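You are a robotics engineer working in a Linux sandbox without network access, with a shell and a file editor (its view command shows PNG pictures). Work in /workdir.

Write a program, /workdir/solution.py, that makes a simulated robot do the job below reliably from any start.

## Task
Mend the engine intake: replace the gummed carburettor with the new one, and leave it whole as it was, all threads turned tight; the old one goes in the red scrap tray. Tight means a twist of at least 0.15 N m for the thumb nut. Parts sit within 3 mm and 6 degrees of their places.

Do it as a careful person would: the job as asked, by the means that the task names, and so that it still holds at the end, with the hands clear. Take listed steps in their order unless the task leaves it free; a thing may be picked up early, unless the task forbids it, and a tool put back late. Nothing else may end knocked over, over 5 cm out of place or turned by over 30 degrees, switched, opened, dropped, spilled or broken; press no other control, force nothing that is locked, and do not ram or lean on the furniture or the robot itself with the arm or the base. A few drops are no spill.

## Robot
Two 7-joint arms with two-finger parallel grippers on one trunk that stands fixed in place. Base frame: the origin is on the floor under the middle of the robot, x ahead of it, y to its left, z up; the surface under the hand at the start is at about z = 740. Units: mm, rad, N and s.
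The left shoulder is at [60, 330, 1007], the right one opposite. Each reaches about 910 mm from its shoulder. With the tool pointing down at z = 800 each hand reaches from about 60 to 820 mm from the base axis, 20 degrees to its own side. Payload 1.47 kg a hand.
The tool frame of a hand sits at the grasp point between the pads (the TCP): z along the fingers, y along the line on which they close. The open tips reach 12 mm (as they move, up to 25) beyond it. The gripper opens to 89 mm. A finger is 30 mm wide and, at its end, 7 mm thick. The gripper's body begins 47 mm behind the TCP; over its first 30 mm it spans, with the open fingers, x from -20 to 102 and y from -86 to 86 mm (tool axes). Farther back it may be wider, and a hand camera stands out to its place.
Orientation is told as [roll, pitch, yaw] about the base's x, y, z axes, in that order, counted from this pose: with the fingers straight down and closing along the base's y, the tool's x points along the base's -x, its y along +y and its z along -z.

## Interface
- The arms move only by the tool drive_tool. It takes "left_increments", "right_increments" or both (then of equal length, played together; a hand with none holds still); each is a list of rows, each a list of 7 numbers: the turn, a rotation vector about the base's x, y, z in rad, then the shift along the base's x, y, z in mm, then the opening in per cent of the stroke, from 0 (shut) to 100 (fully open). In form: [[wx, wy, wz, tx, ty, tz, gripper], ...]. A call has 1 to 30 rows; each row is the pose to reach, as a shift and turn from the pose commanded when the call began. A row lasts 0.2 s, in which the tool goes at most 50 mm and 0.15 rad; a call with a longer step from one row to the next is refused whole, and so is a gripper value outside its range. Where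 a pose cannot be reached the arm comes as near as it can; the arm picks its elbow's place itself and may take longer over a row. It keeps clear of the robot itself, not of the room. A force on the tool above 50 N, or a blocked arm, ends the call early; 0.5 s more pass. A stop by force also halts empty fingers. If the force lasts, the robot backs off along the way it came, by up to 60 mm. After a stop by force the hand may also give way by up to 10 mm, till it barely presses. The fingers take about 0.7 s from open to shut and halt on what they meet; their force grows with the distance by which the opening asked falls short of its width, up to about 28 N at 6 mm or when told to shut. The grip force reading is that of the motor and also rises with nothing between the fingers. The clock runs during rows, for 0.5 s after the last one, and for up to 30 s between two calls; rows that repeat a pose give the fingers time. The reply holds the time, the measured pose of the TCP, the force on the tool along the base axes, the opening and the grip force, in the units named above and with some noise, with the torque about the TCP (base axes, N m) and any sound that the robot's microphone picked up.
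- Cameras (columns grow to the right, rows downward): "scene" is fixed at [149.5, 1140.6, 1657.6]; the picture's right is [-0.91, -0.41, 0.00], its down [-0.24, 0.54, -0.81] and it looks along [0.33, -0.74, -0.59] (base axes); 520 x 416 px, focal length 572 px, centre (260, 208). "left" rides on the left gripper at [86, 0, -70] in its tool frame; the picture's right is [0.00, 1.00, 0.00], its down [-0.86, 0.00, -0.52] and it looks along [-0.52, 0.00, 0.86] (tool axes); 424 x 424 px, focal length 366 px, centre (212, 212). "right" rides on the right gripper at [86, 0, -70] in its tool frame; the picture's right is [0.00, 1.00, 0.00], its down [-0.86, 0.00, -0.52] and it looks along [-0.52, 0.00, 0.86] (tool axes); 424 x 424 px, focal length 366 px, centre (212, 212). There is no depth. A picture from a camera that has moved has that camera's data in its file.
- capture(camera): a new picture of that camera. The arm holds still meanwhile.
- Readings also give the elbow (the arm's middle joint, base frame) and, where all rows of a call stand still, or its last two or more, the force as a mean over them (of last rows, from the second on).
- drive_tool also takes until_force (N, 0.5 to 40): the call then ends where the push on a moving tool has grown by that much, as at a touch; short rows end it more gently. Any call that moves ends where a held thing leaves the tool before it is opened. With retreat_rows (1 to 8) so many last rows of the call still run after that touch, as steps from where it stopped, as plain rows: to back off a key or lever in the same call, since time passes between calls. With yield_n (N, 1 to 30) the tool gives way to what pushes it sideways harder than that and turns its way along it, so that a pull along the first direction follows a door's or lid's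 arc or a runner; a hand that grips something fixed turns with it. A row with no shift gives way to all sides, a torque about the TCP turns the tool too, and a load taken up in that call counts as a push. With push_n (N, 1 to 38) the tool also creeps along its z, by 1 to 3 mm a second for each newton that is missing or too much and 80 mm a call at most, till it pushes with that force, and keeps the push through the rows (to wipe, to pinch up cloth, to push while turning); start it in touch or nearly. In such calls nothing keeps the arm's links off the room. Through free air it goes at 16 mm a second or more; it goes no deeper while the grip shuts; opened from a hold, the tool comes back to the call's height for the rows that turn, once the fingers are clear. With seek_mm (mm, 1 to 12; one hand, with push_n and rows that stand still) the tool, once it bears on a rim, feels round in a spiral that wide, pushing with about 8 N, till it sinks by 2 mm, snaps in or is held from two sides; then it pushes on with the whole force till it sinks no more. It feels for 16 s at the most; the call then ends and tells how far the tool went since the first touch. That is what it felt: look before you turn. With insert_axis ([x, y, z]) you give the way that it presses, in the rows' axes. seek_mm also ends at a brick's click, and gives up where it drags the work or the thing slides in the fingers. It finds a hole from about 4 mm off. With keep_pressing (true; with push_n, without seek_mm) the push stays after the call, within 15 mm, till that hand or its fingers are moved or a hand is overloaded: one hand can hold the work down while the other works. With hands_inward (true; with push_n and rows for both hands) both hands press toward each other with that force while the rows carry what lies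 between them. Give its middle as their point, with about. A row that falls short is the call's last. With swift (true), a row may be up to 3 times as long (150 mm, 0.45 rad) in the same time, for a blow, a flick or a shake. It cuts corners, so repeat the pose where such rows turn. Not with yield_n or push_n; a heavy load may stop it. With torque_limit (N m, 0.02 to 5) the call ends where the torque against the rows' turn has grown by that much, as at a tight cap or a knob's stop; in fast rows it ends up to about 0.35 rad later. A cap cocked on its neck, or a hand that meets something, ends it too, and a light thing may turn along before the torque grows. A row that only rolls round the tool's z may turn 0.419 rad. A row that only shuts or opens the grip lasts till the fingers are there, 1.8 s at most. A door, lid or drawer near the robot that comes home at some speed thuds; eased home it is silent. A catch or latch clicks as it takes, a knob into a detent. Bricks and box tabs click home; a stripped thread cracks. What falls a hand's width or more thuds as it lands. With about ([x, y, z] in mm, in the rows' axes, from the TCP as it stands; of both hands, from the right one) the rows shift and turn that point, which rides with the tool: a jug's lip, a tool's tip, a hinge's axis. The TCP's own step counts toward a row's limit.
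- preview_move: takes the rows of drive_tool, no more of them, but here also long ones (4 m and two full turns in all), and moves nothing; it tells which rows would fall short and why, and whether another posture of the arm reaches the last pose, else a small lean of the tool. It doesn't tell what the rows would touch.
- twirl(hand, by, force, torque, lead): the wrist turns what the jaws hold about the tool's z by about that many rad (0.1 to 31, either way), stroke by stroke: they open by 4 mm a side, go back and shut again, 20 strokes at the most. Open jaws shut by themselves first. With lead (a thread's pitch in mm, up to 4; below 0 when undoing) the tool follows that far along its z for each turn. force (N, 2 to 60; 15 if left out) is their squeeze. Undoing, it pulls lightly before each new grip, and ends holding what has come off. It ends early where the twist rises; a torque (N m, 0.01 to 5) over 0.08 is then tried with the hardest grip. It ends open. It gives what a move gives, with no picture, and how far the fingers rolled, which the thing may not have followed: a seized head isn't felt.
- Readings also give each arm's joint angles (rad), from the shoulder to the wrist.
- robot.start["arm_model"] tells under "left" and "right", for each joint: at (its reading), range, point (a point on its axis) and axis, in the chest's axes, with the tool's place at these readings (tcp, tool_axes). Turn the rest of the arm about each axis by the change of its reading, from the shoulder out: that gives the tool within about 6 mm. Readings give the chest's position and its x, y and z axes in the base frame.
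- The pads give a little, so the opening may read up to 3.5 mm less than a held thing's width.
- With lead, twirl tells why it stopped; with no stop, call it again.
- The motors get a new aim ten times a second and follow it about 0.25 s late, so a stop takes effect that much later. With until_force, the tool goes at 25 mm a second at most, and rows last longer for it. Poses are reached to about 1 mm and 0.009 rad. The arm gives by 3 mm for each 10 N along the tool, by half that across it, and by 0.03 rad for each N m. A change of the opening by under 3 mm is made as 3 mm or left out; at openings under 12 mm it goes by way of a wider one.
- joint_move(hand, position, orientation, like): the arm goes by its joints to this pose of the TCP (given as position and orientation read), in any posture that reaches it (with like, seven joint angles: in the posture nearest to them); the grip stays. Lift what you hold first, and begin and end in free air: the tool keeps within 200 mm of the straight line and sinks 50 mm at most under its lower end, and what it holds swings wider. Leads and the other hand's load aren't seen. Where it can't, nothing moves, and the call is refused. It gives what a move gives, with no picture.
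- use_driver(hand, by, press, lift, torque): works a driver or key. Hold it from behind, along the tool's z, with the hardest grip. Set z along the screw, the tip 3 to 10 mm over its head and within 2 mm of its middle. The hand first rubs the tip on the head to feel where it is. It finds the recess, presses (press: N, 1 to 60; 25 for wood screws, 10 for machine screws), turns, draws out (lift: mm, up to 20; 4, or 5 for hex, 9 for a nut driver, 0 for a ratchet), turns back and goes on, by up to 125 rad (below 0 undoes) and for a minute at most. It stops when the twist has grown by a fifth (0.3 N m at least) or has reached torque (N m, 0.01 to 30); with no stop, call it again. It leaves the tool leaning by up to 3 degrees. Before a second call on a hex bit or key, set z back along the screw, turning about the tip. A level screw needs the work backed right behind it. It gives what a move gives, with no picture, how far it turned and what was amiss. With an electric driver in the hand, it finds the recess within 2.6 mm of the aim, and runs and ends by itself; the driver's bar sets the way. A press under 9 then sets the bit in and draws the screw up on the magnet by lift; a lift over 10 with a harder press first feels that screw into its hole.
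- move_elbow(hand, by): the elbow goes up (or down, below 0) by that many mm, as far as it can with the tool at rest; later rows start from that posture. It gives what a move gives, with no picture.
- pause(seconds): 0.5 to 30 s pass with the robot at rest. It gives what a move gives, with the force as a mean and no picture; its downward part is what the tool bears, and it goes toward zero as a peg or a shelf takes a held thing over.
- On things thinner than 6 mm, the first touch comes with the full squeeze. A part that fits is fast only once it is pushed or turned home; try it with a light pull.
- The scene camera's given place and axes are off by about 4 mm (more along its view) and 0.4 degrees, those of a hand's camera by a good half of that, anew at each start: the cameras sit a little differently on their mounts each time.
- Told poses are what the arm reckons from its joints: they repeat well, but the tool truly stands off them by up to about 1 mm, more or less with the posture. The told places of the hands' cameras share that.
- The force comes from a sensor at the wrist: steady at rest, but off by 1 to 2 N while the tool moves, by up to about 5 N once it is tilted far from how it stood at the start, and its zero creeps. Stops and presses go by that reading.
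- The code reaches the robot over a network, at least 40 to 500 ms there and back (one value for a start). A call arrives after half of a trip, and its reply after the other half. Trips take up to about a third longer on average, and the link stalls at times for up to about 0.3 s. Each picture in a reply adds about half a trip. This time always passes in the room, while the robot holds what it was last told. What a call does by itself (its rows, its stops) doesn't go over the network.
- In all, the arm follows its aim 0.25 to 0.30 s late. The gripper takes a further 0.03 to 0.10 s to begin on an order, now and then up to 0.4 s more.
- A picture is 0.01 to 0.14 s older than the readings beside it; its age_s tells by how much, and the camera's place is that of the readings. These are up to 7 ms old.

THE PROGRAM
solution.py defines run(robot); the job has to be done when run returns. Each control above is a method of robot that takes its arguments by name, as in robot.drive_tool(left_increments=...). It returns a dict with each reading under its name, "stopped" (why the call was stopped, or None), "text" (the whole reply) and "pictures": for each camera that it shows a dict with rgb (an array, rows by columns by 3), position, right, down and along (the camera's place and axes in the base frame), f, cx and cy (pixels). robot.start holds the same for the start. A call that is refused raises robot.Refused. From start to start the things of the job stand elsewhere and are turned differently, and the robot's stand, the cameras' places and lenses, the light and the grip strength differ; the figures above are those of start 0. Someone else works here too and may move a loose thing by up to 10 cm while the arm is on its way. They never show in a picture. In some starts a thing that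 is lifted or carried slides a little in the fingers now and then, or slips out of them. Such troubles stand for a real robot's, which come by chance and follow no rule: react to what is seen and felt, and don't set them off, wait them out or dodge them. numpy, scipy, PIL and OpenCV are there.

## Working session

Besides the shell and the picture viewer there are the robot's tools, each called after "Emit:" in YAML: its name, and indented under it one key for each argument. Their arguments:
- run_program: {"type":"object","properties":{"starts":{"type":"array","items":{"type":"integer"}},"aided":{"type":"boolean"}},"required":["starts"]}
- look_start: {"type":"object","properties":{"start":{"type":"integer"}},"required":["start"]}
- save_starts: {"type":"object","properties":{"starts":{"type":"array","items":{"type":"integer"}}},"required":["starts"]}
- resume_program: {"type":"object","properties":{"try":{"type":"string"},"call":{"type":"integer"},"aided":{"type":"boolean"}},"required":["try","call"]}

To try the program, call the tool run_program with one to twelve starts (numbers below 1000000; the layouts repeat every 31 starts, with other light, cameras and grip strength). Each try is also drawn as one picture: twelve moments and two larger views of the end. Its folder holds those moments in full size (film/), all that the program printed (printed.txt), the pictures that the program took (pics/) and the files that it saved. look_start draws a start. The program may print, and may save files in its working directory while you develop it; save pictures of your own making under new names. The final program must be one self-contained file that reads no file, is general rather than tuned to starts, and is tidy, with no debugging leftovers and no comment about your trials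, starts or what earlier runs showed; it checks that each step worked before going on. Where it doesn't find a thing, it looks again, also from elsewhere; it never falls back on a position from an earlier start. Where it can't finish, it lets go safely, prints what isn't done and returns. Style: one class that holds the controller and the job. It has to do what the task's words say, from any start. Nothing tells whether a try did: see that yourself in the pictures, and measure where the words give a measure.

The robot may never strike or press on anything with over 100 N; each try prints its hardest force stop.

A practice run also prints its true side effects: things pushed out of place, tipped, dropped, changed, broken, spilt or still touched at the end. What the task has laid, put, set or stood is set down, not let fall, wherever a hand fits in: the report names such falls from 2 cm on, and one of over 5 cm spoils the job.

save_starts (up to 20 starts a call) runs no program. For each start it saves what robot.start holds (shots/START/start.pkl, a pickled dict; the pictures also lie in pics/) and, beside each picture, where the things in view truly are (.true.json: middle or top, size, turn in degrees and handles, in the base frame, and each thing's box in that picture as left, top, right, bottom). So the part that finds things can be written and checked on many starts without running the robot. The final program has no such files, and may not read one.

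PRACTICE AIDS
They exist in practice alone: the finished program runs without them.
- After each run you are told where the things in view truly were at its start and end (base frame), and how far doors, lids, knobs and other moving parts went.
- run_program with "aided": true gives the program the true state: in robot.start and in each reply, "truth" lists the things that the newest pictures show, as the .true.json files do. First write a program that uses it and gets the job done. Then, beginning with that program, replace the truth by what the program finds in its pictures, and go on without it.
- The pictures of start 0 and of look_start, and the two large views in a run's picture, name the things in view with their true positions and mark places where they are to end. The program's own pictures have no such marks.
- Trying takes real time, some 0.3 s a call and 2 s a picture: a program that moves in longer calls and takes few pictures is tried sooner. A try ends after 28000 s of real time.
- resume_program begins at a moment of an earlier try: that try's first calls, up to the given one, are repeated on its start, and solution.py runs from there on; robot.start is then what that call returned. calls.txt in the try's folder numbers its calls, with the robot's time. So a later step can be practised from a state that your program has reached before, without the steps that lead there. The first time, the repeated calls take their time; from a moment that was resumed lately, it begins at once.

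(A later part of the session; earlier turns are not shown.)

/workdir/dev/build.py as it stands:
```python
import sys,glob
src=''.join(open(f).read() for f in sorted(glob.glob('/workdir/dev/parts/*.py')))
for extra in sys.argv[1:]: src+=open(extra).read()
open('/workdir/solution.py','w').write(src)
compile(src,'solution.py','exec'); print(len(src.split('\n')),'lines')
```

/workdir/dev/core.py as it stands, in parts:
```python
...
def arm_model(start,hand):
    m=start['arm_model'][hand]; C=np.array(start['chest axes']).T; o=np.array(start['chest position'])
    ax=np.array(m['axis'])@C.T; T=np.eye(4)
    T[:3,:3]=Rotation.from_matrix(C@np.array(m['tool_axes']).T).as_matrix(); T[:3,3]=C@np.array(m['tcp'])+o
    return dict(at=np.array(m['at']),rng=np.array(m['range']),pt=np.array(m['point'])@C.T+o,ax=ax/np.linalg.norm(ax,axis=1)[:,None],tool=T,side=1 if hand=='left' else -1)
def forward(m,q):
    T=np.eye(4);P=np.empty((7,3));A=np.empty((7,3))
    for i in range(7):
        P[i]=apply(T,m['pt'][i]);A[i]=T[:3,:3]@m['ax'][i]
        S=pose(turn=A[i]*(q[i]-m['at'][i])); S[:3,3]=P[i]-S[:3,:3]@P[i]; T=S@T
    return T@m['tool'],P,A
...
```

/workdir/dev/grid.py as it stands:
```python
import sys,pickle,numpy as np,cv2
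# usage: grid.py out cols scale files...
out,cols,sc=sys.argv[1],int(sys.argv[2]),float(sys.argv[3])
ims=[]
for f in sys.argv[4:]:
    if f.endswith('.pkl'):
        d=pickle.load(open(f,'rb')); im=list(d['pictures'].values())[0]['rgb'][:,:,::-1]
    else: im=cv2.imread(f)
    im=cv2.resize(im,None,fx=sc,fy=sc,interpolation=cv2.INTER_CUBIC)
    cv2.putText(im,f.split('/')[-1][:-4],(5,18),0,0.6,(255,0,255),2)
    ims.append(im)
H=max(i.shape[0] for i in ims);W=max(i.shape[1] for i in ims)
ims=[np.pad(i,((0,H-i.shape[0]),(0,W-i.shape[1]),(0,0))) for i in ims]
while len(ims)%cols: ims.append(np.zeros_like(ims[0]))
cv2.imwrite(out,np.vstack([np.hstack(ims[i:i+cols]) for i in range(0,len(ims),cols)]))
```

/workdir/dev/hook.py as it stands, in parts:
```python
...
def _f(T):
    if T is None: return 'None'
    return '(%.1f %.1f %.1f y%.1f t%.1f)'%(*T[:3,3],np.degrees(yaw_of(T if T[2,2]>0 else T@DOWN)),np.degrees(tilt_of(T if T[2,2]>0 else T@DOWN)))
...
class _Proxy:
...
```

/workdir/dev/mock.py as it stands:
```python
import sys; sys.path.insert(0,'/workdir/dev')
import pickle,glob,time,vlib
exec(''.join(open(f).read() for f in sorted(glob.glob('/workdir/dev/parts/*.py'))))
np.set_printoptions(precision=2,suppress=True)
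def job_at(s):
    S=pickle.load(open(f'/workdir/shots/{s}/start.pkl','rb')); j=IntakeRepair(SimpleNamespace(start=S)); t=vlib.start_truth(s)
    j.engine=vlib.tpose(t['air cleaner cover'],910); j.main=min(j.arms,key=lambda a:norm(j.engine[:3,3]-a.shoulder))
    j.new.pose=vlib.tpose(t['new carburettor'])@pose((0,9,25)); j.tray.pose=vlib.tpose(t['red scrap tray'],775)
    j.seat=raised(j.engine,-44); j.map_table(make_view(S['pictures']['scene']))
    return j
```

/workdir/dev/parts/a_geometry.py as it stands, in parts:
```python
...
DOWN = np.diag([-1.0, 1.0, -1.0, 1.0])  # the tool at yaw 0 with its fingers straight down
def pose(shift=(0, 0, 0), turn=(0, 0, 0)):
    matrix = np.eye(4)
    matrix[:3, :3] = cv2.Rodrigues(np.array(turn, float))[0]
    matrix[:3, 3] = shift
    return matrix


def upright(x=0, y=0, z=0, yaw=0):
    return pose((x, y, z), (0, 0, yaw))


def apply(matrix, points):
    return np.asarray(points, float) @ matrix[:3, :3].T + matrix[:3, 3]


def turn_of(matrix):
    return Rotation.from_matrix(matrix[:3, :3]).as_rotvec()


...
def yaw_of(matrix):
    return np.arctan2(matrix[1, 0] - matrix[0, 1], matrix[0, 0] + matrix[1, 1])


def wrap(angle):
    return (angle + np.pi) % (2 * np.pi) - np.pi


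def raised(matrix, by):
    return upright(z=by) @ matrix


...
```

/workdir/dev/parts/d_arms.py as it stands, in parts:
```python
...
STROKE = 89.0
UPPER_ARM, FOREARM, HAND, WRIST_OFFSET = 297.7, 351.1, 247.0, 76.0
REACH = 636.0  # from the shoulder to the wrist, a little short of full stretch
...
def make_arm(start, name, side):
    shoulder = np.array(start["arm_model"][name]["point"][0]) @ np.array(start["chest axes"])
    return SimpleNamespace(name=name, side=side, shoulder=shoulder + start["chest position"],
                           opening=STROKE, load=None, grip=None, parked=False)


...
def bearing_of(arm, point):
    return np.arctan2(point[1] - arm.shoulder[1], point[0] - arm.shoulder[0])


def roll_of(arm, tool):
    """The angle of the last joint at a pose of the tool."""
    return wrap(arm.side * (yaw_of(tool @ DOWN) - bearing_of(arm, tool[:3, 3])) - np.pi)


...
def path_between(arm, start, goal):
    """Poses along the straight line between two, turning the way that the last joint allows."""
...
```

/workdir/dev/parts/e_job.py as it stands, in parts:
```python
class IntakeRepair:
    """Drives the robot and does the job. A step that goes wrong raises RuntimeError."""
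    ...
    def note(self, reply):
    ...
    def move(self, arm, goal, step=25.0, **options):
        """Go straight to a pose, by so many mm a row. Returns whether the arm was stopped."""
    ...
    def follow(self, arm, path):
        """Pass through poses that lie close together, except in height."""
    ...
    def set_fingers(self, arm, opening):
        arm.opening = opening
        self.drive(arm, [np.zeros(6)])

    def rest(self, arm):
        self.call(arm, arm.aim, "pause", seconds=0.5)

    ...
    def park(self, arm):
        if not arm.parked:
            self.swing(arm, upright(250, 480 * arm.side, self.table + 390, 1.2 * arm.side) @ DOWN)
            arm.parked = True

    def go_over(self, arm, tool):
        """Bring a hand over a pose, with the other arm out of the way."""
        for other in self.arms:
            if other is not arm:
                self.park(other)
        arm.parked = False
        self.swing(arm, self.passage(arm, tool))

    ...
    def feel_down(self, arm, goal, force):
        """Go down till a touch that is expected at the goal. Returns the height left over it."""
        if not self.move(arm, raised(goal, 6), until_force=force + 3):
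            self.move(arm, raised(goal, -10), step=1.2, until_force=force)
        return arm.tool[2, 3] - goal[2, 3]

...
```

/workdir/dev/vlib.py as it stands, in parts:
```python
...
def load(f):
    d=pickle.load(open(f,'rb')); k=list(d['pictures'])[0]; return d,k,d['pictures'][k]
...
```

View /workdir/view/a.png

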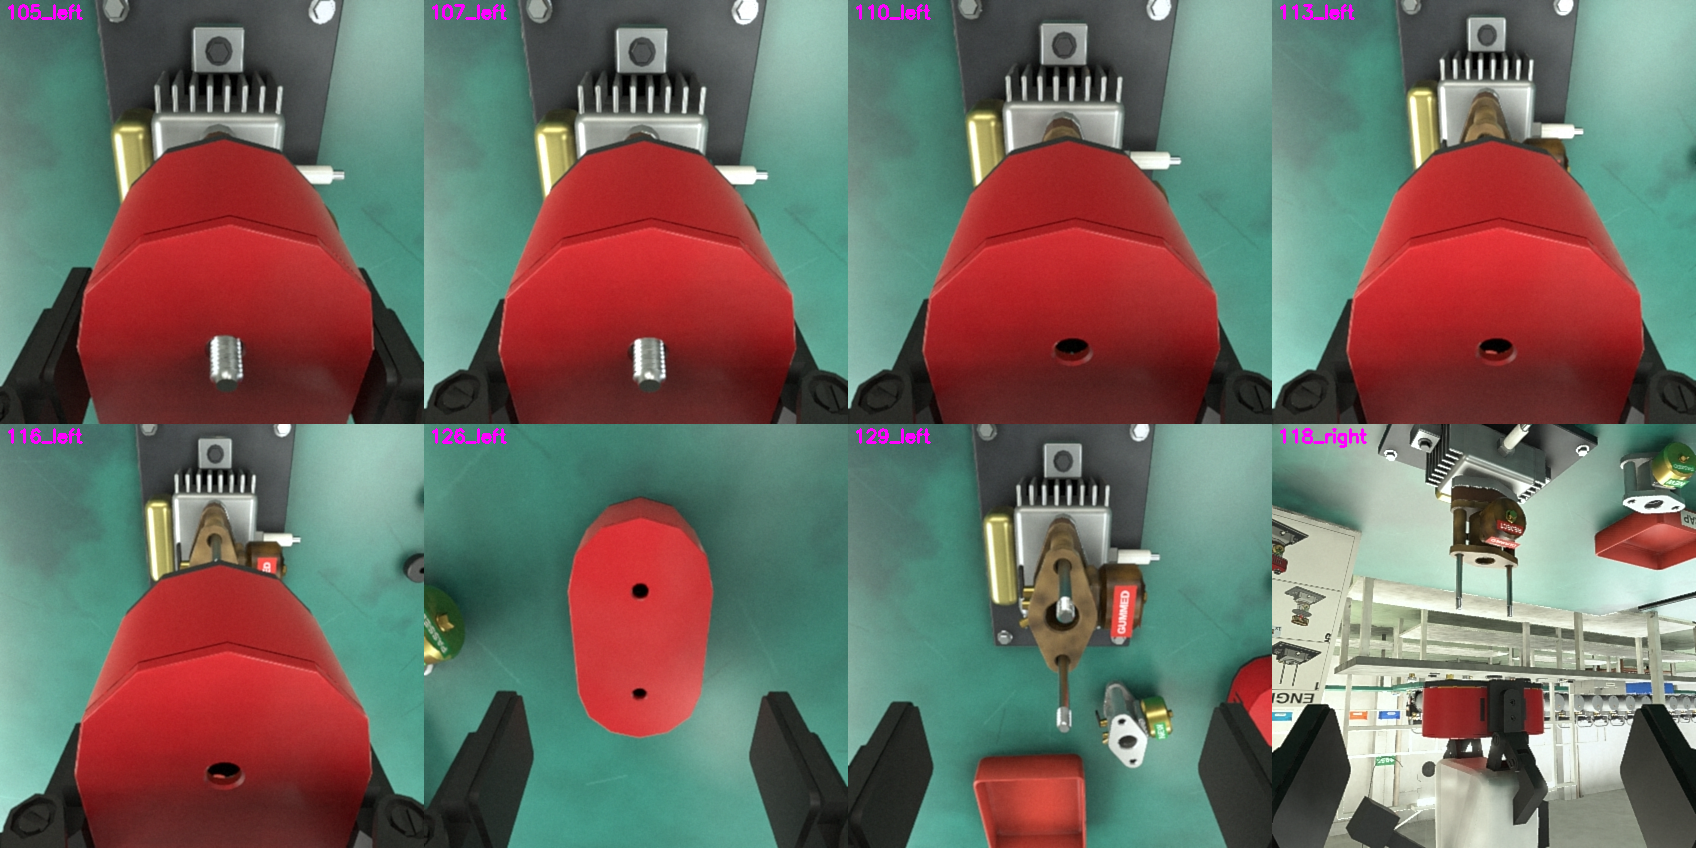

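```bash
cd /workdir && cp -r dev/parts dev/parts_v1 && cat > dev/t9.py <<'E'
import sys; sys.path.insert(0,'/workdir/dev')
import core,pickle,time
exec(''.join(open('/workdir/dev/parts/'+f).read() for f in ['a_geometry.py','b_shapes.py','c_vision.py','d_arms.py']))
np.set_printoptions(precision=3,suppress=True)
def angle_about(axis, first, second):
    return np.arctan2(np.linalg.det([axis, first, second]), first @ second)
def unit_across(v,axis):
    v=v-(v@axis)*axis; return v/norm(v)
def posture2(arm, tool):
    fingers = tool[:3, 2]
    hub = tool[:3, 3] - HAND * fingers - arm.shoulder
    forearm = hub
    for _ in range(4):
        offset = unit_across(forearm, fingers)
        wrist = hub - WRIST_OFFSET * offset
        span = min(norm(wrist), REACH)
        lift = np.arccos((UPPER_ARM ** 2 + span ** 2 - FOREARM ** 2) / (2 * UPPER_ARM * span))
        bend = np.arccos((span ** 2 - UPPER_ARM ** 2 - FOREARM ** 2) / (2 * UPPER_ARM * FOREARM))
        shoulder, elbow = np.arccos(wrist[2] / norm(wrist)) - lift - 0.177, bend + 0.400
        bearing = np.arctan2(wrist[1], wrist[0])
        level = np.array([np.cos(bearing), np.sin(bearing), 0])
        forearm = np.sin(shoulder + elbow) * level + (0, 0, np.cos(shoulder + elbow))
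    under = np.cos(shoulder + elbow) * level - (0, 0, np.sin(shoulder + elbow))
    return np.array([-arm.side * bearing, shoulder, 0, elbow, arm.side*angle_about(forearm, under, fingers), np.arccos(forearm @ fingers), -arm.side*angle_about(fingers, offset, tool[:3, 0])]), wrist
S=pickle.load(open('shots/0/start.pkl','rb'))
rng=np.random.default_rng(0)
for name,side in (('left',1),('right',-1)):
    arm=make_arm(S,name,side); m=core.arm_model(S,name)
    for k in range(12):
        lean=rng.uniform(0,1.2); az=rng.uniform(-3.14,3.14)
        tool=upright(rng.uniform(300,650),side*rng.uniform(-100,400),770,az)@pose(turn=(0,lean,0))@upright(yaw=rng.uniform(-3,3))@DOWN
        q,w=posture2(arm,tool); F=core.forward(m,q)[0]
        print(name,'lean %.2f az %.1f span %.0f'%(lean,wrap(az-bearing_of(arm,tool[:3,3])),norm(w)),q,'err %.1f %.3f'%(norm((F-tool)[:3,3]),norm(turn_of(F@inv(tool)))))
t=time.time()
for i in range(1000): posture2(arm,tool)
print(time.time()-t)
E
python3 dev/t9.py
```

```text
left lean 0.76 az -0.4 span 596 [ 1.138  0.965  0.     1.214  0.213  1.701 -1.516] err 107.9 0.426
left lean 1.10 az 1.0 span 623 [ 0.012  1.192  0.     0.972 -0.632  1.893  0.05 ] err 304.8 1.263
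left lean 0.98 az -2.5 span 518 [ 0.784  0.787  0.     1.696  1.76   0.654 -2.524] err 177.3 2.724
left lean 0.21 az 2.9 span 390 [ 0.578  0.379  0.     2.26  -0.195  0.306 -0.933] err 0.2 0.396
left lean 0.03 az -2.1 span 406 [0.228 0.371 0.    2.196 0.055 0.556 1.749] err 7.3 0.109
left lean 0.46 az -3.0 span 489 [0.023 0.62  0.    1.84  0.007 0.221 2.676] err 117.2 1.777
left lean 0.83 az -0.5 span 414 [ 0.403  0.445  0.     2.167  0.221  1.339 -3.14 ] err 97.9 0.442
left lean 0.37 az -0.2 span 571 [-0.047  0.817  0.     1.392  0.051  1.302  2.175] err 22.5 0.102
left lean 0.69 az -0.6 span 593 [0.662 0.94  0.    1.238 0.283 1.596 2.121] err 139.2 0.566
left lean 1.07 az -1.0 span 688 [ 0.975  1.274  0.     0.799  0.677  1.914 -1.822] err 327.6 1.353
left lean 0.94 az -1.0 span 746 [0.858 1.238 0.    0.799 0.628 1.825 1.454] err 322.9 1.257
left lean 0.18 az 0.2 span 576 [ 0.532  0.836  0.     1.363 -0.043  1.119  0.651] err 16.3 0.087
right lean 0.49 az -2.4 span 220 [ 0.434 -0.101  0.     2.868 -1.496  0.347 -1.151] err 26.3 3.099
right lean 0.81 az -2.3 span 486 [ 0.266  0.66   0.     1.852 -1.428  0.655  0.122] err 178.0 2.891
right lean 0.75 az 2.8 span 281 [-0.056  0.117  0.     2.661  2.458  0.439  2.844] err 48.0 1.334
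right lean 0.51 az 0.8 span 608 [0.052 0.991 0.    1.115 0.324 1.447 2.786] err 149.8 0.648
right lean 0.91 az -0.1 span 575 [ 0.053  0.912  0.     1.366 -0.056  1.772 -2.576] err 28.8 0.112
right lean 0.88 az 0.7 span 773 [0.751 1.216 0.    0.799 0.457 1.887 1.225] err 265.8 0.915
right lean 1.11 az 2.9 span 99 [0.638 0.044 0.    3.283 2.357 1.24  0.399] err 295.2 1.569
right lean 1.15 az -2.2 span 465 [-0.338  0.701  0.     1.952 -1.62   1.062  1.733] err 356.9 3.036
right lean 0.58 az -1.6 span 468 [-0.255  0.553  0.     1.935 -0.756  0.904 -0.872] err 201.5 1.513
right lean 0.65 az -1.0 span 723 [ 0.467  1.186  0.     0.799 -0.46   1.623  2.489] err 238.7 0.919
right lean 0.74 az 2.6 span 503 [0.737 0.688 0.    1.773 1.509 0.364 0.649] err 39.9 3.023
right lean 0.62 az 2.7 span 170 [ 0.092 -0.255  0.     3.036  2.108  0.352 -1.018] err 27.1 1.997
0.15433120727539062
```

```bash
cd /workdir && sed -i 's/arm.side\*angle_about(forearm, under, fingers)/-arm.side*angle_about(forearm, under, fingers)/; s/for _ in range(4):/for _ in range(N):/' dev/t9.py && python3 - <<'E'
src=open('/workdir/dev/t9.py').read().split("S=pickle.load")[0]
exec(src)
S=pickle.load(open('shots/0/start.pkl','rb'))
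for N in (3,4,6,10):
  rng=np.random.default_rng(0); res=[]
  for name,side in (('left',1),('right',-1)):
    arm=make_arm(S,name,side); m=core.arm_model(S,name)
    for k in range(600):
        lean=rng.uniform(0,1.2); az=rng.uniform(-3.14,3.14)
        tool=upright(rng.uniform(300,750),side*rng.uniform(-100,400),770,az)@pose(turn=(0,lean,0))@upright(yaw=rng.uniform(-3,3))@DOWN
        q,w=posture2(arm,tool); F=core.forward(m,q)[0]
        if norm(w)<REACH and norm(w[:2])>180: res.append((q[5],abs(q[4]),norm((F-tool)[:3,3]),norm(turn_of(F@inv(tool))),w[2]+1007))
  res=np.array(res)
  for lo,hi in ((0,.2),(.2,.35),(.35,.5),(.5,.8),(.8,3)):
    r=res[(res[:,0]>lo)&(res[:,0]<=hi)]; print(N,lo,hi,len(r),'pos',np.percentile(r[:,2],[50,90,100]),'rot',np.percentile(r[:,3],[50,90,100]),'q5',np.percentile(r[:,1],[50,100]),'wz',r[:,4].min().round())
E
```

```text
3 0 0.2 38 pos [ 73.299 117.281 152.172] rot [1.006 1.762 3.136] q5 [1.873 3.137] wz 933.0
3 0.2 0.35 89 pos [ 28.761 120.866 151.42 ] rot [0.377 1.838 2.938] q5 [1.888 3.125] wz 891.0
3 0.35 0.5 94 pos [ 2.175 18.51  26.968] rot [0.029 0.243 0.356] q5 [0.435 2.899] wz 952.0
3 0.5 0.8 267 pos [ 1.577  9.635 16.571] rot [0.02  0.125 0.217] q5 [0.609 3.088] wz 924.0
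3 0.8 3 491 pos [0.654 3.969 7.204] rot [0.007 0.049 0.092] q5 [0.509 3.141] wz 909.0
4 0 0.2 49 pos [ 82.555 132.38  150.907] rot [1.15  2.12  2.925] q5 [1.12  2.909] wz 938.0
4 0.2 0.35 79 pos [ 14.322  87.04  151.843] rot [0.19  1.225 3.135] q5 [0.893 3.12 ] wz 959.0
4 0.35 0.5 100 pos [ 0.775  7.565 14.47 ] rot [0.011 0.1   0.191] q5 [0.484 2.887] wz 954.0
4 0.5 0.8 265 pos [0.3   2.777 7.065] rot [0.004 0.04  0.097] q5 [0.595 3.087] wz 925.0
4 0.8 3 488 pos [0.178 0.668 1.858] rot [0.001 0.011 0.027] q5 [0.506 3.141] wz 910.0
6 0 0.2 53 pos [ 77.77  130.64  150.918] rot [1.076 2.075 2.926] q5 [1.12  2.888] wz 937.0
6 0.2 0.35 74 pos [  4.23   96.011 151.843] rot [0.056 1.376 3.135] q5 [0.857 3.121] wz 959.0
6 0.35 0.5 100 pos [0.175 1.322 4.059] rot [0.001 0.02  0.054] q5 [0.484 2.889] wz 954.0
6 0.5 0.8 266 pos [0.143 0.296 1.402] rot [0.    0.004 0.022] q5 [0.6   3.088] wz 925.0
6 0.8 3 488 pos [0.17  0.275 0.388] rot [0.    0.001 0.002] q5 [0.506 3.141] wz 910.0
10 0 0.2 55 pos [ 76.945 129.336 150.919] rot [1.063 2.043 2.926] q5 [1.11  2.844] wz 936.0
10 0.2 0.35 72 pos [  0.294 100.512 151.843] rot [0.004 1.451 3.135] q5 [0.874 3.122] wz 959.0
10 0.35 0.5 100 pos [0.145 0.227 0.357] rot [0.    0.001 0.005] q5 [0.484 2.889] wz 954.0
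10 0.5 0.8 266 pos [0.153 0.276 0.402] rot [0.    0.    0.001] q5 [0.601 3.088] wz 925.0
10 0.8 3 488 pos [0.175 0.283 0.406] rot [0. 0. 0.] q5 [0.506 3.141] wz 910.0
```

```bash
cd /workdir && cat > dev/x10.py <<'E'

def job_resumed(robot,start):
    S=_pk.load(open(f'/workdir/shots/{start}/start.pkl','rb')); P=_Proxy(robot); P.start=S
    j=IntakeRepair(P); j.note(P.pause(seconds=0.5))
    for a in j.arms: a.aim=a.tool; a.opening=min(a.width,STROKE)
    return j
def truth(j,cam):
    return {t['name']:t for t in j.robot.capture(camera=cam)['truth']}
def say(j,cam,*names):
    d=j.robot.capture(camera=cam)
    print('  pic',_state['cap'],[(t['name'][:8],t.get('centre'),t['yaw'],t.get('tilt'),t.get('foot_top_z')) for t in d['truth'] if any(n in t['name'] for n in names)])
def aim_camera(arm,target,dist,az,el):
    az,el=np.radians([az,el])
    along=np.array([np.cos(az)*np.cos(el),np.sin(az)*np.cos(el),-np.sin(el)])
    right=np.array([-np.sin(az),np.cos(az),0]); C=np.eye(4); C[:3,:3]=np.array([right,np.cross(along,right),along]).T; C[:3,3]=np.array(target)-dist*along
    return C@inv(arm.mount)
def around(j,arm,target,names,azs=(180,100,260),dist=190,el=55):
    j.set_fingers(arm,STROKE)
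    for az in azs:
        T=aim_camera(arm,target,dist,az,el); j.go_over(arm,T); j.move(arm,T); j.rest(arm); say(j,arm.name,*names)
def grab(j,arm,tool,opening,shut=0):
    j.go_over(arm,tool); j.set_fingers(arm,opening); j.move(arm,tool@pose((0,0,-40))); s=j.move(arm,tool,until_force=5); j.rest(arm); f=arm.force
    j.set_fingers(arm,shut); j.rest(arm); w=arm.width; j.move(arm,raised(arm.aim,30)); j.rest(arm); print('grab',s,'w',w,'weight %.1f'%(f-arm.force))
def put(j,arm,tool,opening):
    j.follow(arm,path_between(arm,arm.aim,raised(tool,30))); j.rest(arm); print('  over',arm.force,j.robot.pause(seconds=0.5)[arm.name+'_joint angles']); say(j,arm.name)
    print('  left %.1f'%j.feel_down(arm,tool,3)); j.set_fingers(arm,opening); j.move(arm,arm.aim@pose((0,0,-50)))
def run(robot):
    j=job_resumed(robot,0); L,R=j.arms; j.engine=upright(680,270,910,np.pi/2)
    try:
        j.park(L); T=truth(j,'scene'); print([(n,t.get('centre'),t['yaw']) for n,t in T.items()])
        c=T['air cleaner cover']; C=upright(*c['centre'][:2],784,np.radians(c['yaw']))
        g=min([C@upright(z=-5,yaw=y)@DOWN for y in (0,np.pi)],key=lambda t:abs(roll_of(L,t)))
        grab(j,L,g,80); j.move(L,raised(L.aim,30)); put(j,L,upright(0,130,-5)@g,80)
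        around(j,L,(*C[:2,3],760),['foam','paper','base'])
        g2=raised(g,-6); grab(j,L,g2,80); say(j,'left','foam','paper','base'); j.move(L,raised(L.aim,20)); say(j,'scene','foam','paper','base'); put(j,L,upright(110,130,-5)@g2,80)
        around(j,L,(*C[:2,3],750),['foam','paper','base'])
        around(j,L,(C[0,3]+110,C[1,3]+130,750),['foam','paper','base'],azs=(180,))
        # nut: upright -> wheel -> upside down
        N=upright(430,100,758); b=bearing_of(L,N[:3,3])
        def ngrip(lean,off=0): return upright(z=-6,yaw=b+np.pi/2)@pose(turn=(0,lean,0))@upright(off,0,17)@DOWN
        for lean in (-1.13,1.13): print('lean',lean,'camera up',(N@ngrip(lean))[2,0])
        grab(j,L,N@ngrip(-0.44),44)
        W=upright(430,20,752.5,b+np.pi/2)@pose(turn=(0,np.pi/2,0))@upright(z=6,yaw=-b-np.pi/2)
        put(j,L,W@ngrip(-0.44),44)
        around(j,L,(430,20,752),['nut'],azs=(180,100,260),dist=150)
    except Exception: print(_tb.format_exc()[-500:])
E
python3 dev/build.py dev/hook.py dev/x10.py && python3 - <<'E'
exec(open('/workdir/dev/mock.py').read())
j=job_at(0); L=j.arms[0]
N=upright(430,100,758); b=bearing_of(L,N[:3,3])
def ngrip(lean,off=0): return upright(z=-6,yaw=b+np.pi/2)@pose(turn=(0,lean,0))@upright(off,0,17)@DOWN
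W=upright(430,20,752.5,b+np.pi/2)@pose(turn=(0,np.pi/2,0))@upright(z=6,yaw=-b-np.pi/2)
print(N@ngrip(-0.44)); print(W@ngrip(-0.44), roll_of(L,W@ngrip(-0.44))); print(j.new.pose[:3,3],j.tray.pose[:3,3])
E
```

```text
1217 lines
[[ -0.48  -0.85   0.22 426.18]
 [ -0.77   0.53   0.36  93.85]
 [ -0.43   0.    -0.9  767.38]
 [  0.     0.     0.     1.  ]]
[[ -0.22  -0.85  -0.48 438.12]
 [ -0.36   0.53  -0.77  33.06]
 [  0.9    0.    -0.43 759.74]
 [  0.     0.     0.     1.  ]] -1.4612874428807863
[558.61 301.63 790.  ] [651. 446. 775.]
```

```bash
cd /workdir && python3 - <<'E'
s=open('dev/x10.py').read()
a=s.index("        # nut: upright"); b=s.index("    except Exception")
s=s[:a]+'''        N=upright(430,100,752); b=bearing_of(L,N[:3,3])+np.pi/2
        def ngrip(c,yaw,lean): return upright(*c,yaw)@pose(turn=(0,lean,0))@upright(0,0,18)@DOWN@pose((4,0,0))
        grab(j,L,ngrip((430,100,752),b,-0.25),44)
        put(j,L,ngrip((400,-60,753.5),b,1.1),44); j.move(L,raised(L.aim,100))
        around(j,L,(400,-60,752),['nut'],azs=(180,100,220),dist=150)
'''+s[b:]
open('dev/x10.py','w').write(s)
E
python3 dev/build.py dev/hook.py dev/x10.py
```

```text
1214 lines
```

Emit:
resume_program:
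  try: "008_start0"
  call: 109
  aided: true

```text
start 0: the program ran to its end; ended at 386 s after 116 calls; force stops 1, the hardest at 50 N; side effects: none; picture: runs/018_start0/film.png
truly, at the start (base frame, mm): heat insulator middle [620.0, 130.0, 809.0], turned -90.0 degrees; new carburettor middle [550.0, 299.0, 765.0], turned -73.0 degrees; filter base middle [620.0, 130.0, 874.0], turned -90.0 degrees; air cleaner cover middle [620.0, 130.0, 891.0], turned -90.0 degrees; thumb nut middle [620.0, 157.0, 919.0], turned -90.0 degrees; thumb nut middle [620.0, 103.0, 919.0], turned -90.0 degrees; gummed carburettor middle [611.0, 130.0, 841.0], turned -90.0 degrees; red scrap tray top [651.0, 446.0, 744.0], turned -87.0 degrees
truly, at the end (base frame, mm): heat insulator middle [620.0, 130.0, 809.0], turned -90.0 degrees; new carburettor middle [550.0, 299.0, 765.0], turned -73.0 degrees; filter base middle [421.0, 291.0, 748.0], turned -89.0 degrees; paper element middle [532.0, 421.0, 758.0], turned -90.0 degrees; foam sleeve middle [422.0, 406.0, 756.0], turned -94.0 degrees; air cleaner cover middle [423.0, 424.0, 778.0], turned -93.0 degrees; thumb nut middle [401.0, -61.0, 752.0], turned 148.0 degrees; thumb nut middle [431.0, 160.0, 749.0], turned -141.0 degrees; gummed carburettor middle [612.0, 130.0, 841.0], turned -90.0 degrees; red scrap tray top [651.0, 446.0, 744.0], turned -87.0 degrees
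-0.016, -0.201, 2.597, -0.007, 0.557, -1.812]
  pic 2 []
  left 29.9
  pic 3 [('filter b', [421.0, 291.0, 748.0], -90.0, 0, [740.0, 757.0]), ('paper el', [420.0, 291.0, 763.0], -90.0, 0, [745.0, 781.0]), ('foam sle', [423.0, 404.0, 756.0], -94.0, 0, [740.0, 773.0])]
  pic 4 [('filter b', [421.0, 291.0, 748.0], -90.0, 0, [740.0, 757.0]), ('paper el', [420.0, 291.0, 763.0], -90.0, 0, [745.0, 781.0]), ('foam sle', [423.0, 404.0, 756.0], -94.0, 0, [740.0, 773.0])]
  pic 5 [('filter b', [421.0, 291.0, 748.0], -90.0, 0, [740.0, 757.0]), ('paper el', [420.0, 291.0, 763.0], -90.0, 0, [745.0, 781.0]), ('foam sle', [423.0, 404.0, 756.0], -94.0, 0, [740.0, 773.0])]
grab False w 42.2 weight 0.1
  pic 6 [('filter b', [421.0, 291.0, 748.0], -89.0, 0, [740.0, 757.0]), ('paper el', [421.0, 291.0, 793.0], -90.0, 0, [775.0, 811.0]), ('foam sle', [423.0, 404.0, 756.0], -94.0, 0, [740.0, 773.0])]
  pic 7 [('filter b', [421.0, 291.0, 748.0], -89.0, 0, [740.0, 757.0]), ('paper el', [421.0, 291.0, 814.0], -90.0, 0, [795.0, 832.0]), ('foam sle', [423.0, 404.0, 756.0], -94.0, 0, [740.0, 773.0])]
  over -0.3 [-0.042, 0.302, -0.152, 2.197, 0.079, 0.649, -1.822]
  pic 8 []
  left 0.2
  pic 9 [('filter b', [421.0, 291.0, 748.0], -89.0, 0, [740.0, 757.0]), ('paper el', [532.0, 421.0, 758.0], -90.0, 0, [740.0, 776.0]), ('foam sle', [422.0, 406.0, 756.0], -94.0, 0, [740.0, 773.0])]
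  pic 10 [('filter b', [421.0, 291.0, 748.0], -89.0, 0, [740.0, 757.0]), ('paper el', [532.0, 421.0, 758.0], -90.0, 0, [740.0, 776.0]), ('foam sle', [422.0, 406.0, 756.0], -94.0, 0, [740.0, 773.0])]
  pic 11 [('filter b', [421.0, 291.0, 748.0], -89.0, 0, [740.0, 757.0]), ('paper el', [532.0, 421.0, 758.0], -90.0, 0, [740.0, 776.0]), ('foam sle', [422.0, 406.0, 756.0], -94.0, 0, [740.0, 773.0])]
  pic 12 [('filter b', [421.0, 291.0, 748.0], -89.0, 0, [740.0, 757.0]), ('paper el', [532.0, 421.0, 758.0], -90.0, 0, [740.0, 776.0]), ('foam sle', [422.0, 406.0, 756.0], -94.0, 0, [740.0, 773.0])]
grab False w 24.3 weight 0.1
  over -0.4 [-0.021, 0.684, 0.52, 2.007, 0.972, 0.995, -2.452]
  pic 13 []
  left -0.4
  pic 14 [('thumb nu', [401.0, -61.0, 752.0], 148.0, 90, [737.0, 767.0]), ('thumb nu', [431.0, 160.0, 749.0], -141.0, 0, [740.0, 758.0])]
  pic 15 [('thumb nu', [401.0, -61.0, 752.0], 148.0, 90, [737.0, 767.0]), ('thumb nu', [431.0, 160.0, 749.0], -141.0, 0, [740.0, 758.0])]
  pic 16 [('thumb nu', [401.0, -61.0, 752.0], 148.0, 90, [737.0, 767.0]), ('thumb nu', [431.0, 160.0, 749.0], -141.0, 0, [740.0, 758.0])]
```

```bash
cd /workdir && cat runs/018_start0/printed.txt | head -8 | cut -c1-400; ls runs/018_start0/pics/*.png | tr '\n' ' '; python3 dev/grid.py view/a.png 4 1.0 $(ls runs/018_start0/pics/*.png | tail -16); grep -n -A22 'go_over\|grab' runs/018_start0/log.txt | head -5; sed -n 20,45p runs/018_start0/log.txt | cut -c1-200
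```

```text
[('heat insulator', [620.0, 130.0, 809.0], -90.0), ('new carburettor', [550.0, 299.0, 765.0], -73.0), ('filter base', [421.0, 291.0, 748.0], -90.0), ('air cleaner cover', [421.0, 291.0, 765.0], -90.0), ('thumb nut', [431.0, 160.0, 749.0], -141.0), ('gummed carburettor', [612.0, 130.0, 841.0], -90.0), ('red scrap tray', None, -87.0)]
grab False w 59.7 weight 0.7
  over 0.6 [-0.047, -0.016, -0.201, 2.597, -0.007, 0.557, -1.812]
  pic 2 []
  left 29.9
  pic 3 [('filter b', [421.0, 291.0, 748.0], -90.0, 0, [740.0, 757.0]), ('paper el', [420.0, 291.0, 763.0], -90.0, 0, [745.0, 781.0]), ('foam sle', [423.0, 404.0, 756.0], -94.0, 0, [740.0, 773.0])]
  pic 4 [('filter b', [421.0, 291.0, 748.0], -90.0, 0, [740.0, 757.0]), ('paper el', [420.0, 291.0, 763.0], -90.0, 0, [745.0, 781.0]), ('foam sle', [423.0, 404.0, 756.0], -94.0, 0, [740.0, 773.0])]
  pic 5 [('filter b', [421.0, 291.0, 748.0], -90.0, 0, [740.0, 757.0]), ('paper el', [420.0, 291.0, 763.0], -90.0, 0, [745.0, 781.0]), ('foam sle', [423.0, 404.0, 756.0], -94.0, 0, [740.0, 773.0])]
runs/018_start0/pics/134_scene.png runs/018_start0/pics/138_scene.png runs/018_start0/pics/154_left.png runs/018_start0/pics/164_left.png runs/018_start0/pics/170_left.png runs/018_start0/pics/175_left.png runs/018_start0/pics/188_left.png runs/018_start0/pics/190_scene.png runs/018_start0/pics/194_left.png runs/018_start0/pics/205_left.png runs/018_start0/pics/210_left.png runs/018_start0/pics/216_left.png runs/018_start0/pics/222_left.png runs/018_start0/pics/237_left.png runs/018_start0/pics/249_left.png runs/018_start0/pics/255_left.png runs/018_start0/pics/260_left.png  226.9 #12 . pause l 0  [420.8, 291.3, 778.7] [0.002, 0.004, 1.569] F [-0.2, -0.2, 0.0] T 0.01 w 59.7 q -0.005 -1.473 
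 228.0 #13 . drive l 2  [421.6, 291.0, 809.4] [0.002, 0.004, 1.571] F [-0.1, -0.3, -1.1] T 0.0 w 59.7 q -0.005 -1.47 
 229.1 #14 . pause l 0  [421.2, 291.3, 809.3] [0.002, 0.004, 1.571] F [-0.2, -0.2, -0.8] T 0.0 w 59.7 q -0.005 -1.47 
 230.1 #15 . drive l 2  [421.0, 291.6, 838.8] [0.002, 0.004, 1.571] F [-0.4, -0.3, -0.7] T -0.01 w 59.7 q -0.005 -1.47 
 232.2 #16 . drive l 7  [420.9, 422.0, 804.9] [-0.002, 0.002, 1.571] F [-0.2, -0.9, 2.1] T 0.06 w 59.3 q -0.202 -1.822 
 233.3 #17 . pause l 0  [420.8, 421.1, 804.4] [-0.002, -0.002, 1.571] F [-0.3, 0.2, 0.6] T 0.01 w 59.3 q -0.201 -1.812 
 234.4 #18 . pause l 0  [420.8, 421.0, 804.6] [-0.002, -0.002, 1.571] F [-0.1, 0.1, 0.5] T 0.01 w 59.3 q -0.201 -1.812 
 234.4 #19 capture left 2
 234.4 #19    TRUE paper element [420.0, 291.0, 763.0] -90.0 0
 234.4 #19    TRUE foam sleeve [423.0, 404.0, 756.0] -92.0 0
 234.4 #19    TRUE air cleaner cover [421.0, 421.0, 791.0] -90.0 1
 234.4 #19    TRUE scrap tray [651.0, 446.0, 757.0] -87.0 0
 234.4 #19 > feel_down left (421.0 421.0 774.0 y90.0 t0.0) 3
 235.6 #20  . drive l 1 {'until_force': 6} [420.3, 420.8, 803.9] [-0.002, -0.002, 1.569] F [-1.1, -0.1, 1.8] T -0.03 w 59.3 q -0.201 -1.813 ["stopped in row 1 (left hand): the force on the tool change
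 235.6 #20 < feel_down 29.90
 236.8 #21 . drive l 1  [421.2, 421.1, 804.2] [-0.002, -0.002, 1.569] F [-0.2, -0.1, -0.2] T 0.0 w 79.4 q -0.201 -1.815 
 237.9 #22 . drive l 2  [421.0, 421.2, 854.2] [-0.003, -0.002, 1.569] F [-0.4, -0.4, -0.2] T 0.0 w 79.4 q -0.197 -1.784 
 238.9 #23 . drive l 1  [420.9, 421.2, 854.0] [-0.002, -0.002, 1.569] F [-0.3, -0.4, -0.4] T 0.01 w 88.5 q -0.197 -1.785 
 240.7 #24 . drive l 6  [420.3, 421.0, 1039.3] [-0.003, -0.002, 1.571] F [-0.5, -0.3, -0.6] T 0.01 w 88.5 q -0.171 -1.758 
 243.6 #25 . joint l 0  [440.3, 291.6, 1039.4] [0.0, -0.067, -3.14] F [-0.3, -0.3, -0.1] T 0.01 w 88.5 q 0.047 0.086 
 245.9 #26 . drive l 8  [440.1, 291.8, 852.0] [0.0, -0.068, -3.142] F [-0.2, -0.1, 0.2] T 0.01 w 88.5 q 0.054 0.087 
 247.0 #27 . pause l 0  [440.0, 292.0, 852.3] [0.0, -0.066, -3.142] F [-0.3, -0.3, 0.0] T 0.01 w 88.5 q 0.052 0.086 
 247.0 #28 capture left 3
 247.0 #28    TRUE foam sleeve [423.0, 404.0, 756.0] -94.0 0
 247.0 #28    TRUE air cleaner cover [425.0, 419.0, 778.0] -95.0 20
 249.0 #29 . drive l 6  [439.4, 291.7, 1040.1] [0.0, -0.064, -3.14] F [-0.3, -0.5, 0.0] T 0.0 w 88.5 q 0.047 0.086 
```

View /workdir/view/a.png

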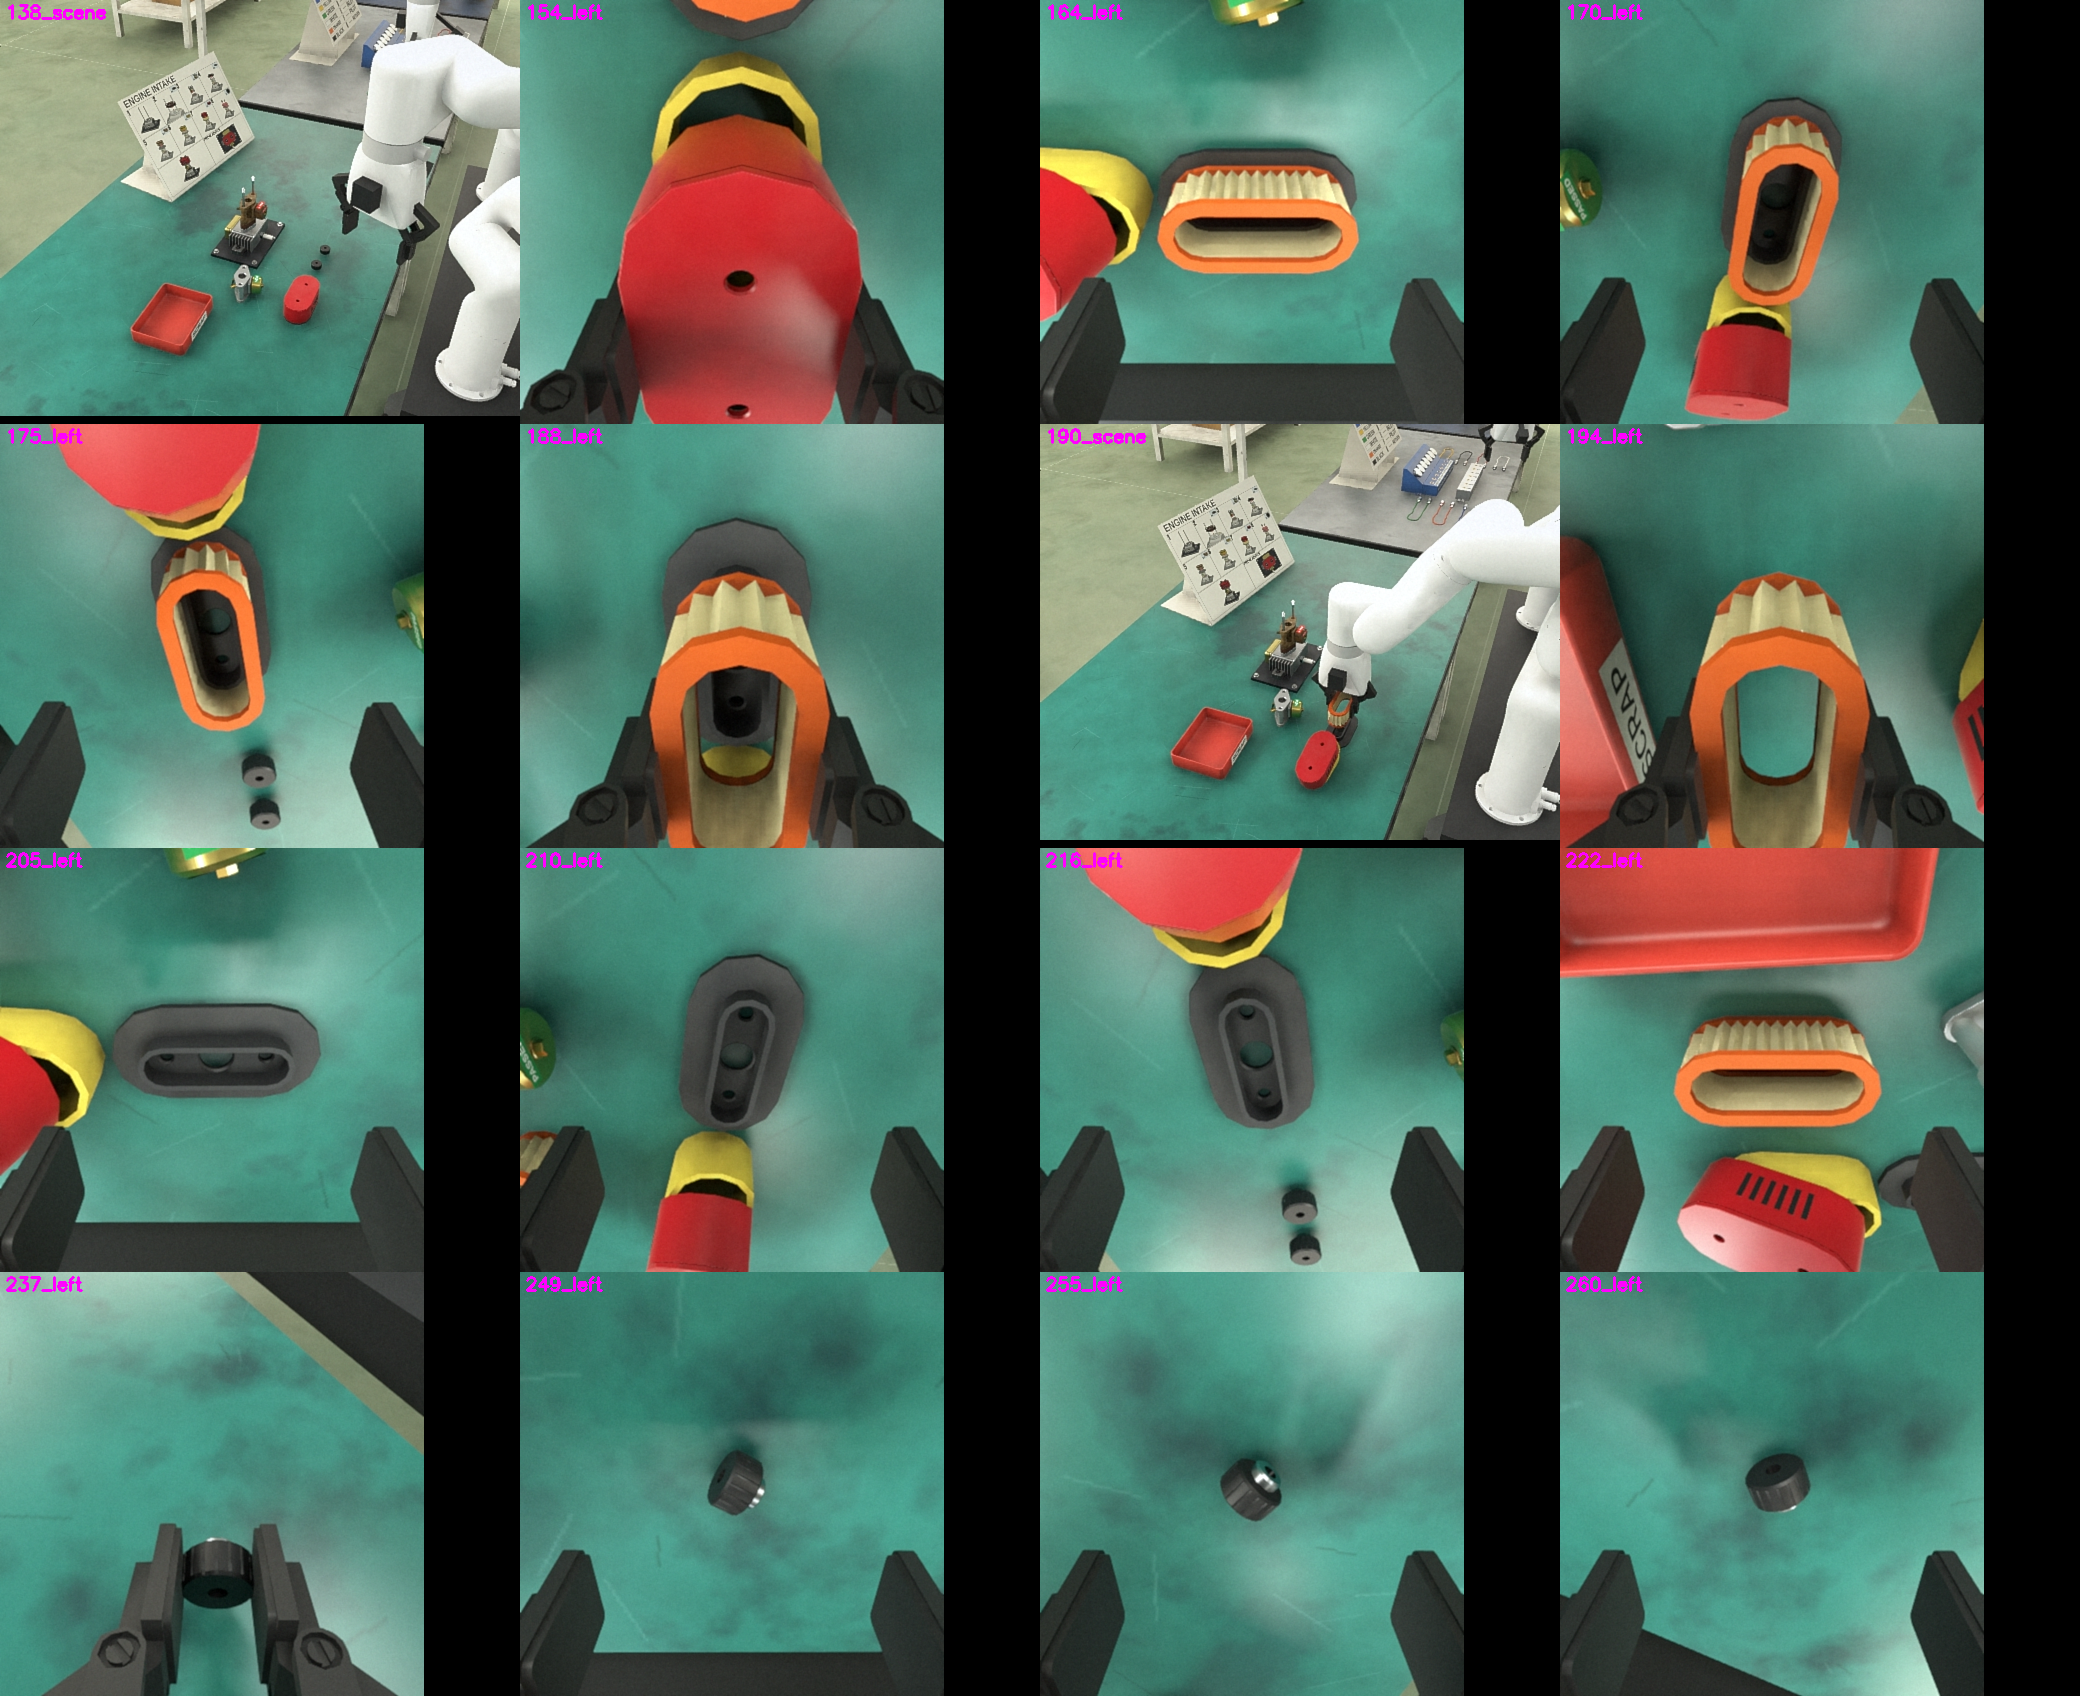

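```bash
cd /workdir && python3 - <<'E'
s=open('dev/x10.py').read()
a=s.index("def run(robot)")
open('dev/xlib.py','w').write(s[:a])
open('dev/x11.py','w').write('''
def run(robot):
    j=job_resumed(robot,0); L,R=j.arms; j.engine=upright(620,130,910,np.pi/2)
    try:
        j.park(L); T=truth(j,'scene')
        c=T['new carburettor']; C=upright(*c['centre'],np.radians(c['yaw']))@pose((0,9,25))
        def cgrip(C,s,lean,z=-3,d=9): return C@upright(z=z,yaw=s*np.pi/2)@pose(turn=(0,lean,0))@upright(z=d)@DOWN
        s=min((1,-1),key=lambda s:abs(roll_of(L,cgrip(C,s,0))))
        grab(j,L,cgrip(C,s,0),85); j.move(L,raised(L.aim,60))
        P=upright(520,560,790,yaw_of(C)); 
        j.follow(L,path_between(L,L.aim,raised(cgrip(upright(520,340,790,yaw_of(C)),s,0),90)))
        P=upright(440,-60,790,np.pi/2)
        s0=s
        j.follow(L,path_between(L,L.aim,raised(cgrip(upright(430,300,790,yaw_of(C)),s,0),110)))
        j.follow(L,path_between(L,L.aim,raised(cgrip(P,s,0),110)))
        put(j,L,cgrip(P,s,0),85)
        around(j,L,(440,-60,765),['new'],azs=(60,105,150,195,240),dist=170,el=35)
        b=bearing_of(L,P[:3,3])
        for turn in range(2):
            # rotate about the stud line by 77 degrees
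            T=truth(j,'left'); c=T['new carburettor']
            if turn==0:
                g=cgrip(P,s,-0.25,z=-10,d=5); grab(j,L,g,85); G=inv(P)@g
                goal=upright(440,-60,790,b+np.pi/2)@pose(turn=(0,1.1,0))@DOWN
                Q=goal@inv(G); low=apply(Q,list(product((-36,36),(-43,25),(-50,0))))[:,2].min(); goal=raised(goal,740-low-6)
                print(_f(goal),Q[2,:3]); put(j,L,goal,85); j.move(L,raised(L.aim,100))
                around(j,L,(*Q[:2,3],765),['new'],azs=(60,150,240),dist=200,el=50)
    except Exception: print(_tb.format_exc()[-500:])
''')
E
python3 dev/build.py dev/hook.py dev/xlib.py dev/x11.py
```

```text
1225 lines
```

Emit:
resume_program:
  try: "008_start0"
  call: 109
  aided: true

```text
start 0: the program ran to its end; ended at 345 s after 89 calls; force stops 0; side effects: none; picture: runs/019_start0/film.png
truly, at the start (base frame, mm): heat insulator middle [620.0, 130.0, 809.0], turned -90.0 degrees; new carburettor middle [550.0, 299.0, 765.0], turned -73.0 degrees; filter base middle [620.0, 130.0, 874.0], turned -90.0 degrees; air cleaner cover middle [620.0, 130.0, 891.0], turned -90.0 degrees; thumb nut middle [620.0, 157.0, 919.0], turned -90.0 degrees; thumb nut middle [620.0, 103.0, 919.0], turned -90.0 degrees; gummed carburettor middle [611.0, 130.0, 841.0], turned -90.0 degrees; red scrap tray top [651.0, 446.0, 744.0], turned -87.0 degrees
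truly, at the end (base frame, mm): heat insulator middle [620.0, 130.0, 809.0], turned -90.0 degrees; new carburettor middle [451.0, -67.0, 774.0], turned 133.0 degrees; filter base middle [421.0, 291.0, 748.0], turned -90.0 degrees; air cleaner cover middle [421.0, 291.0, 765.0], turned -90.0 degrees; thumb nut middle [430.0, 100.0, 749.0], turned -140.0 degrees; thumb nut middle [431.0, 160.0, 749.0], turned -141.0 degrees; gummed carburettor middle [612.0, 130.0, 841.0], turned -90.0 degrees; red scrap tray top [651.0, 446.0, 744.0], turned -87.0 degrees
grab False w 71.8 weight 1.9
  over -1.9 [0.496, 0.443, 0.33, 1.908, -0.187, 0.824, -2.215]
  pic 2 []
  left 0.5
  pic 3 [('new carb', [450.0, -60.0, 765.0], 90.0, 0, [740.0, 790.0])]
  pic 4 [('new carb', [450.0, -60.0, 765.0], 90.0, 0, [740.0, 790.0])]
  pic 5 [('new carb', [450.0, -60.0, 765.0], 90.0, 0, [740.0, 790.0])]
  pic 6 [('new carb', [450.0, -60.0, 765.0], 90.0, 0, [740.0, 790.0])]
  pic 7 [('new carb', [450.0, -60.0, 765.0], 90.0, 0, [740.0, 790.0])]
grab False w 71.4 weight 2.1
(440.0 -60.0 787.0 y44.3 t63.0) [-5.97458244e-17  9.75723358e-01  2.19006687e-01]
  over -2.0 [0.26, 0.77, 0.237, 1.618, 0.862, 1.358, -2.391]
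  pic 9 []
  left 40.4
  pic 10 [('new carb', [451.0, -67.0, 774.0], 133.0, 90, [740.0, 808.0])]
  pic 11 [('new carb', [451.0, -67.0, 774.0], 133.0, 90, [740.0, 808.0])]
  pic 12 [('new carb', [451.0, -67.0, 774.0], 133.0, 90, [740.0, 808.0])]
```

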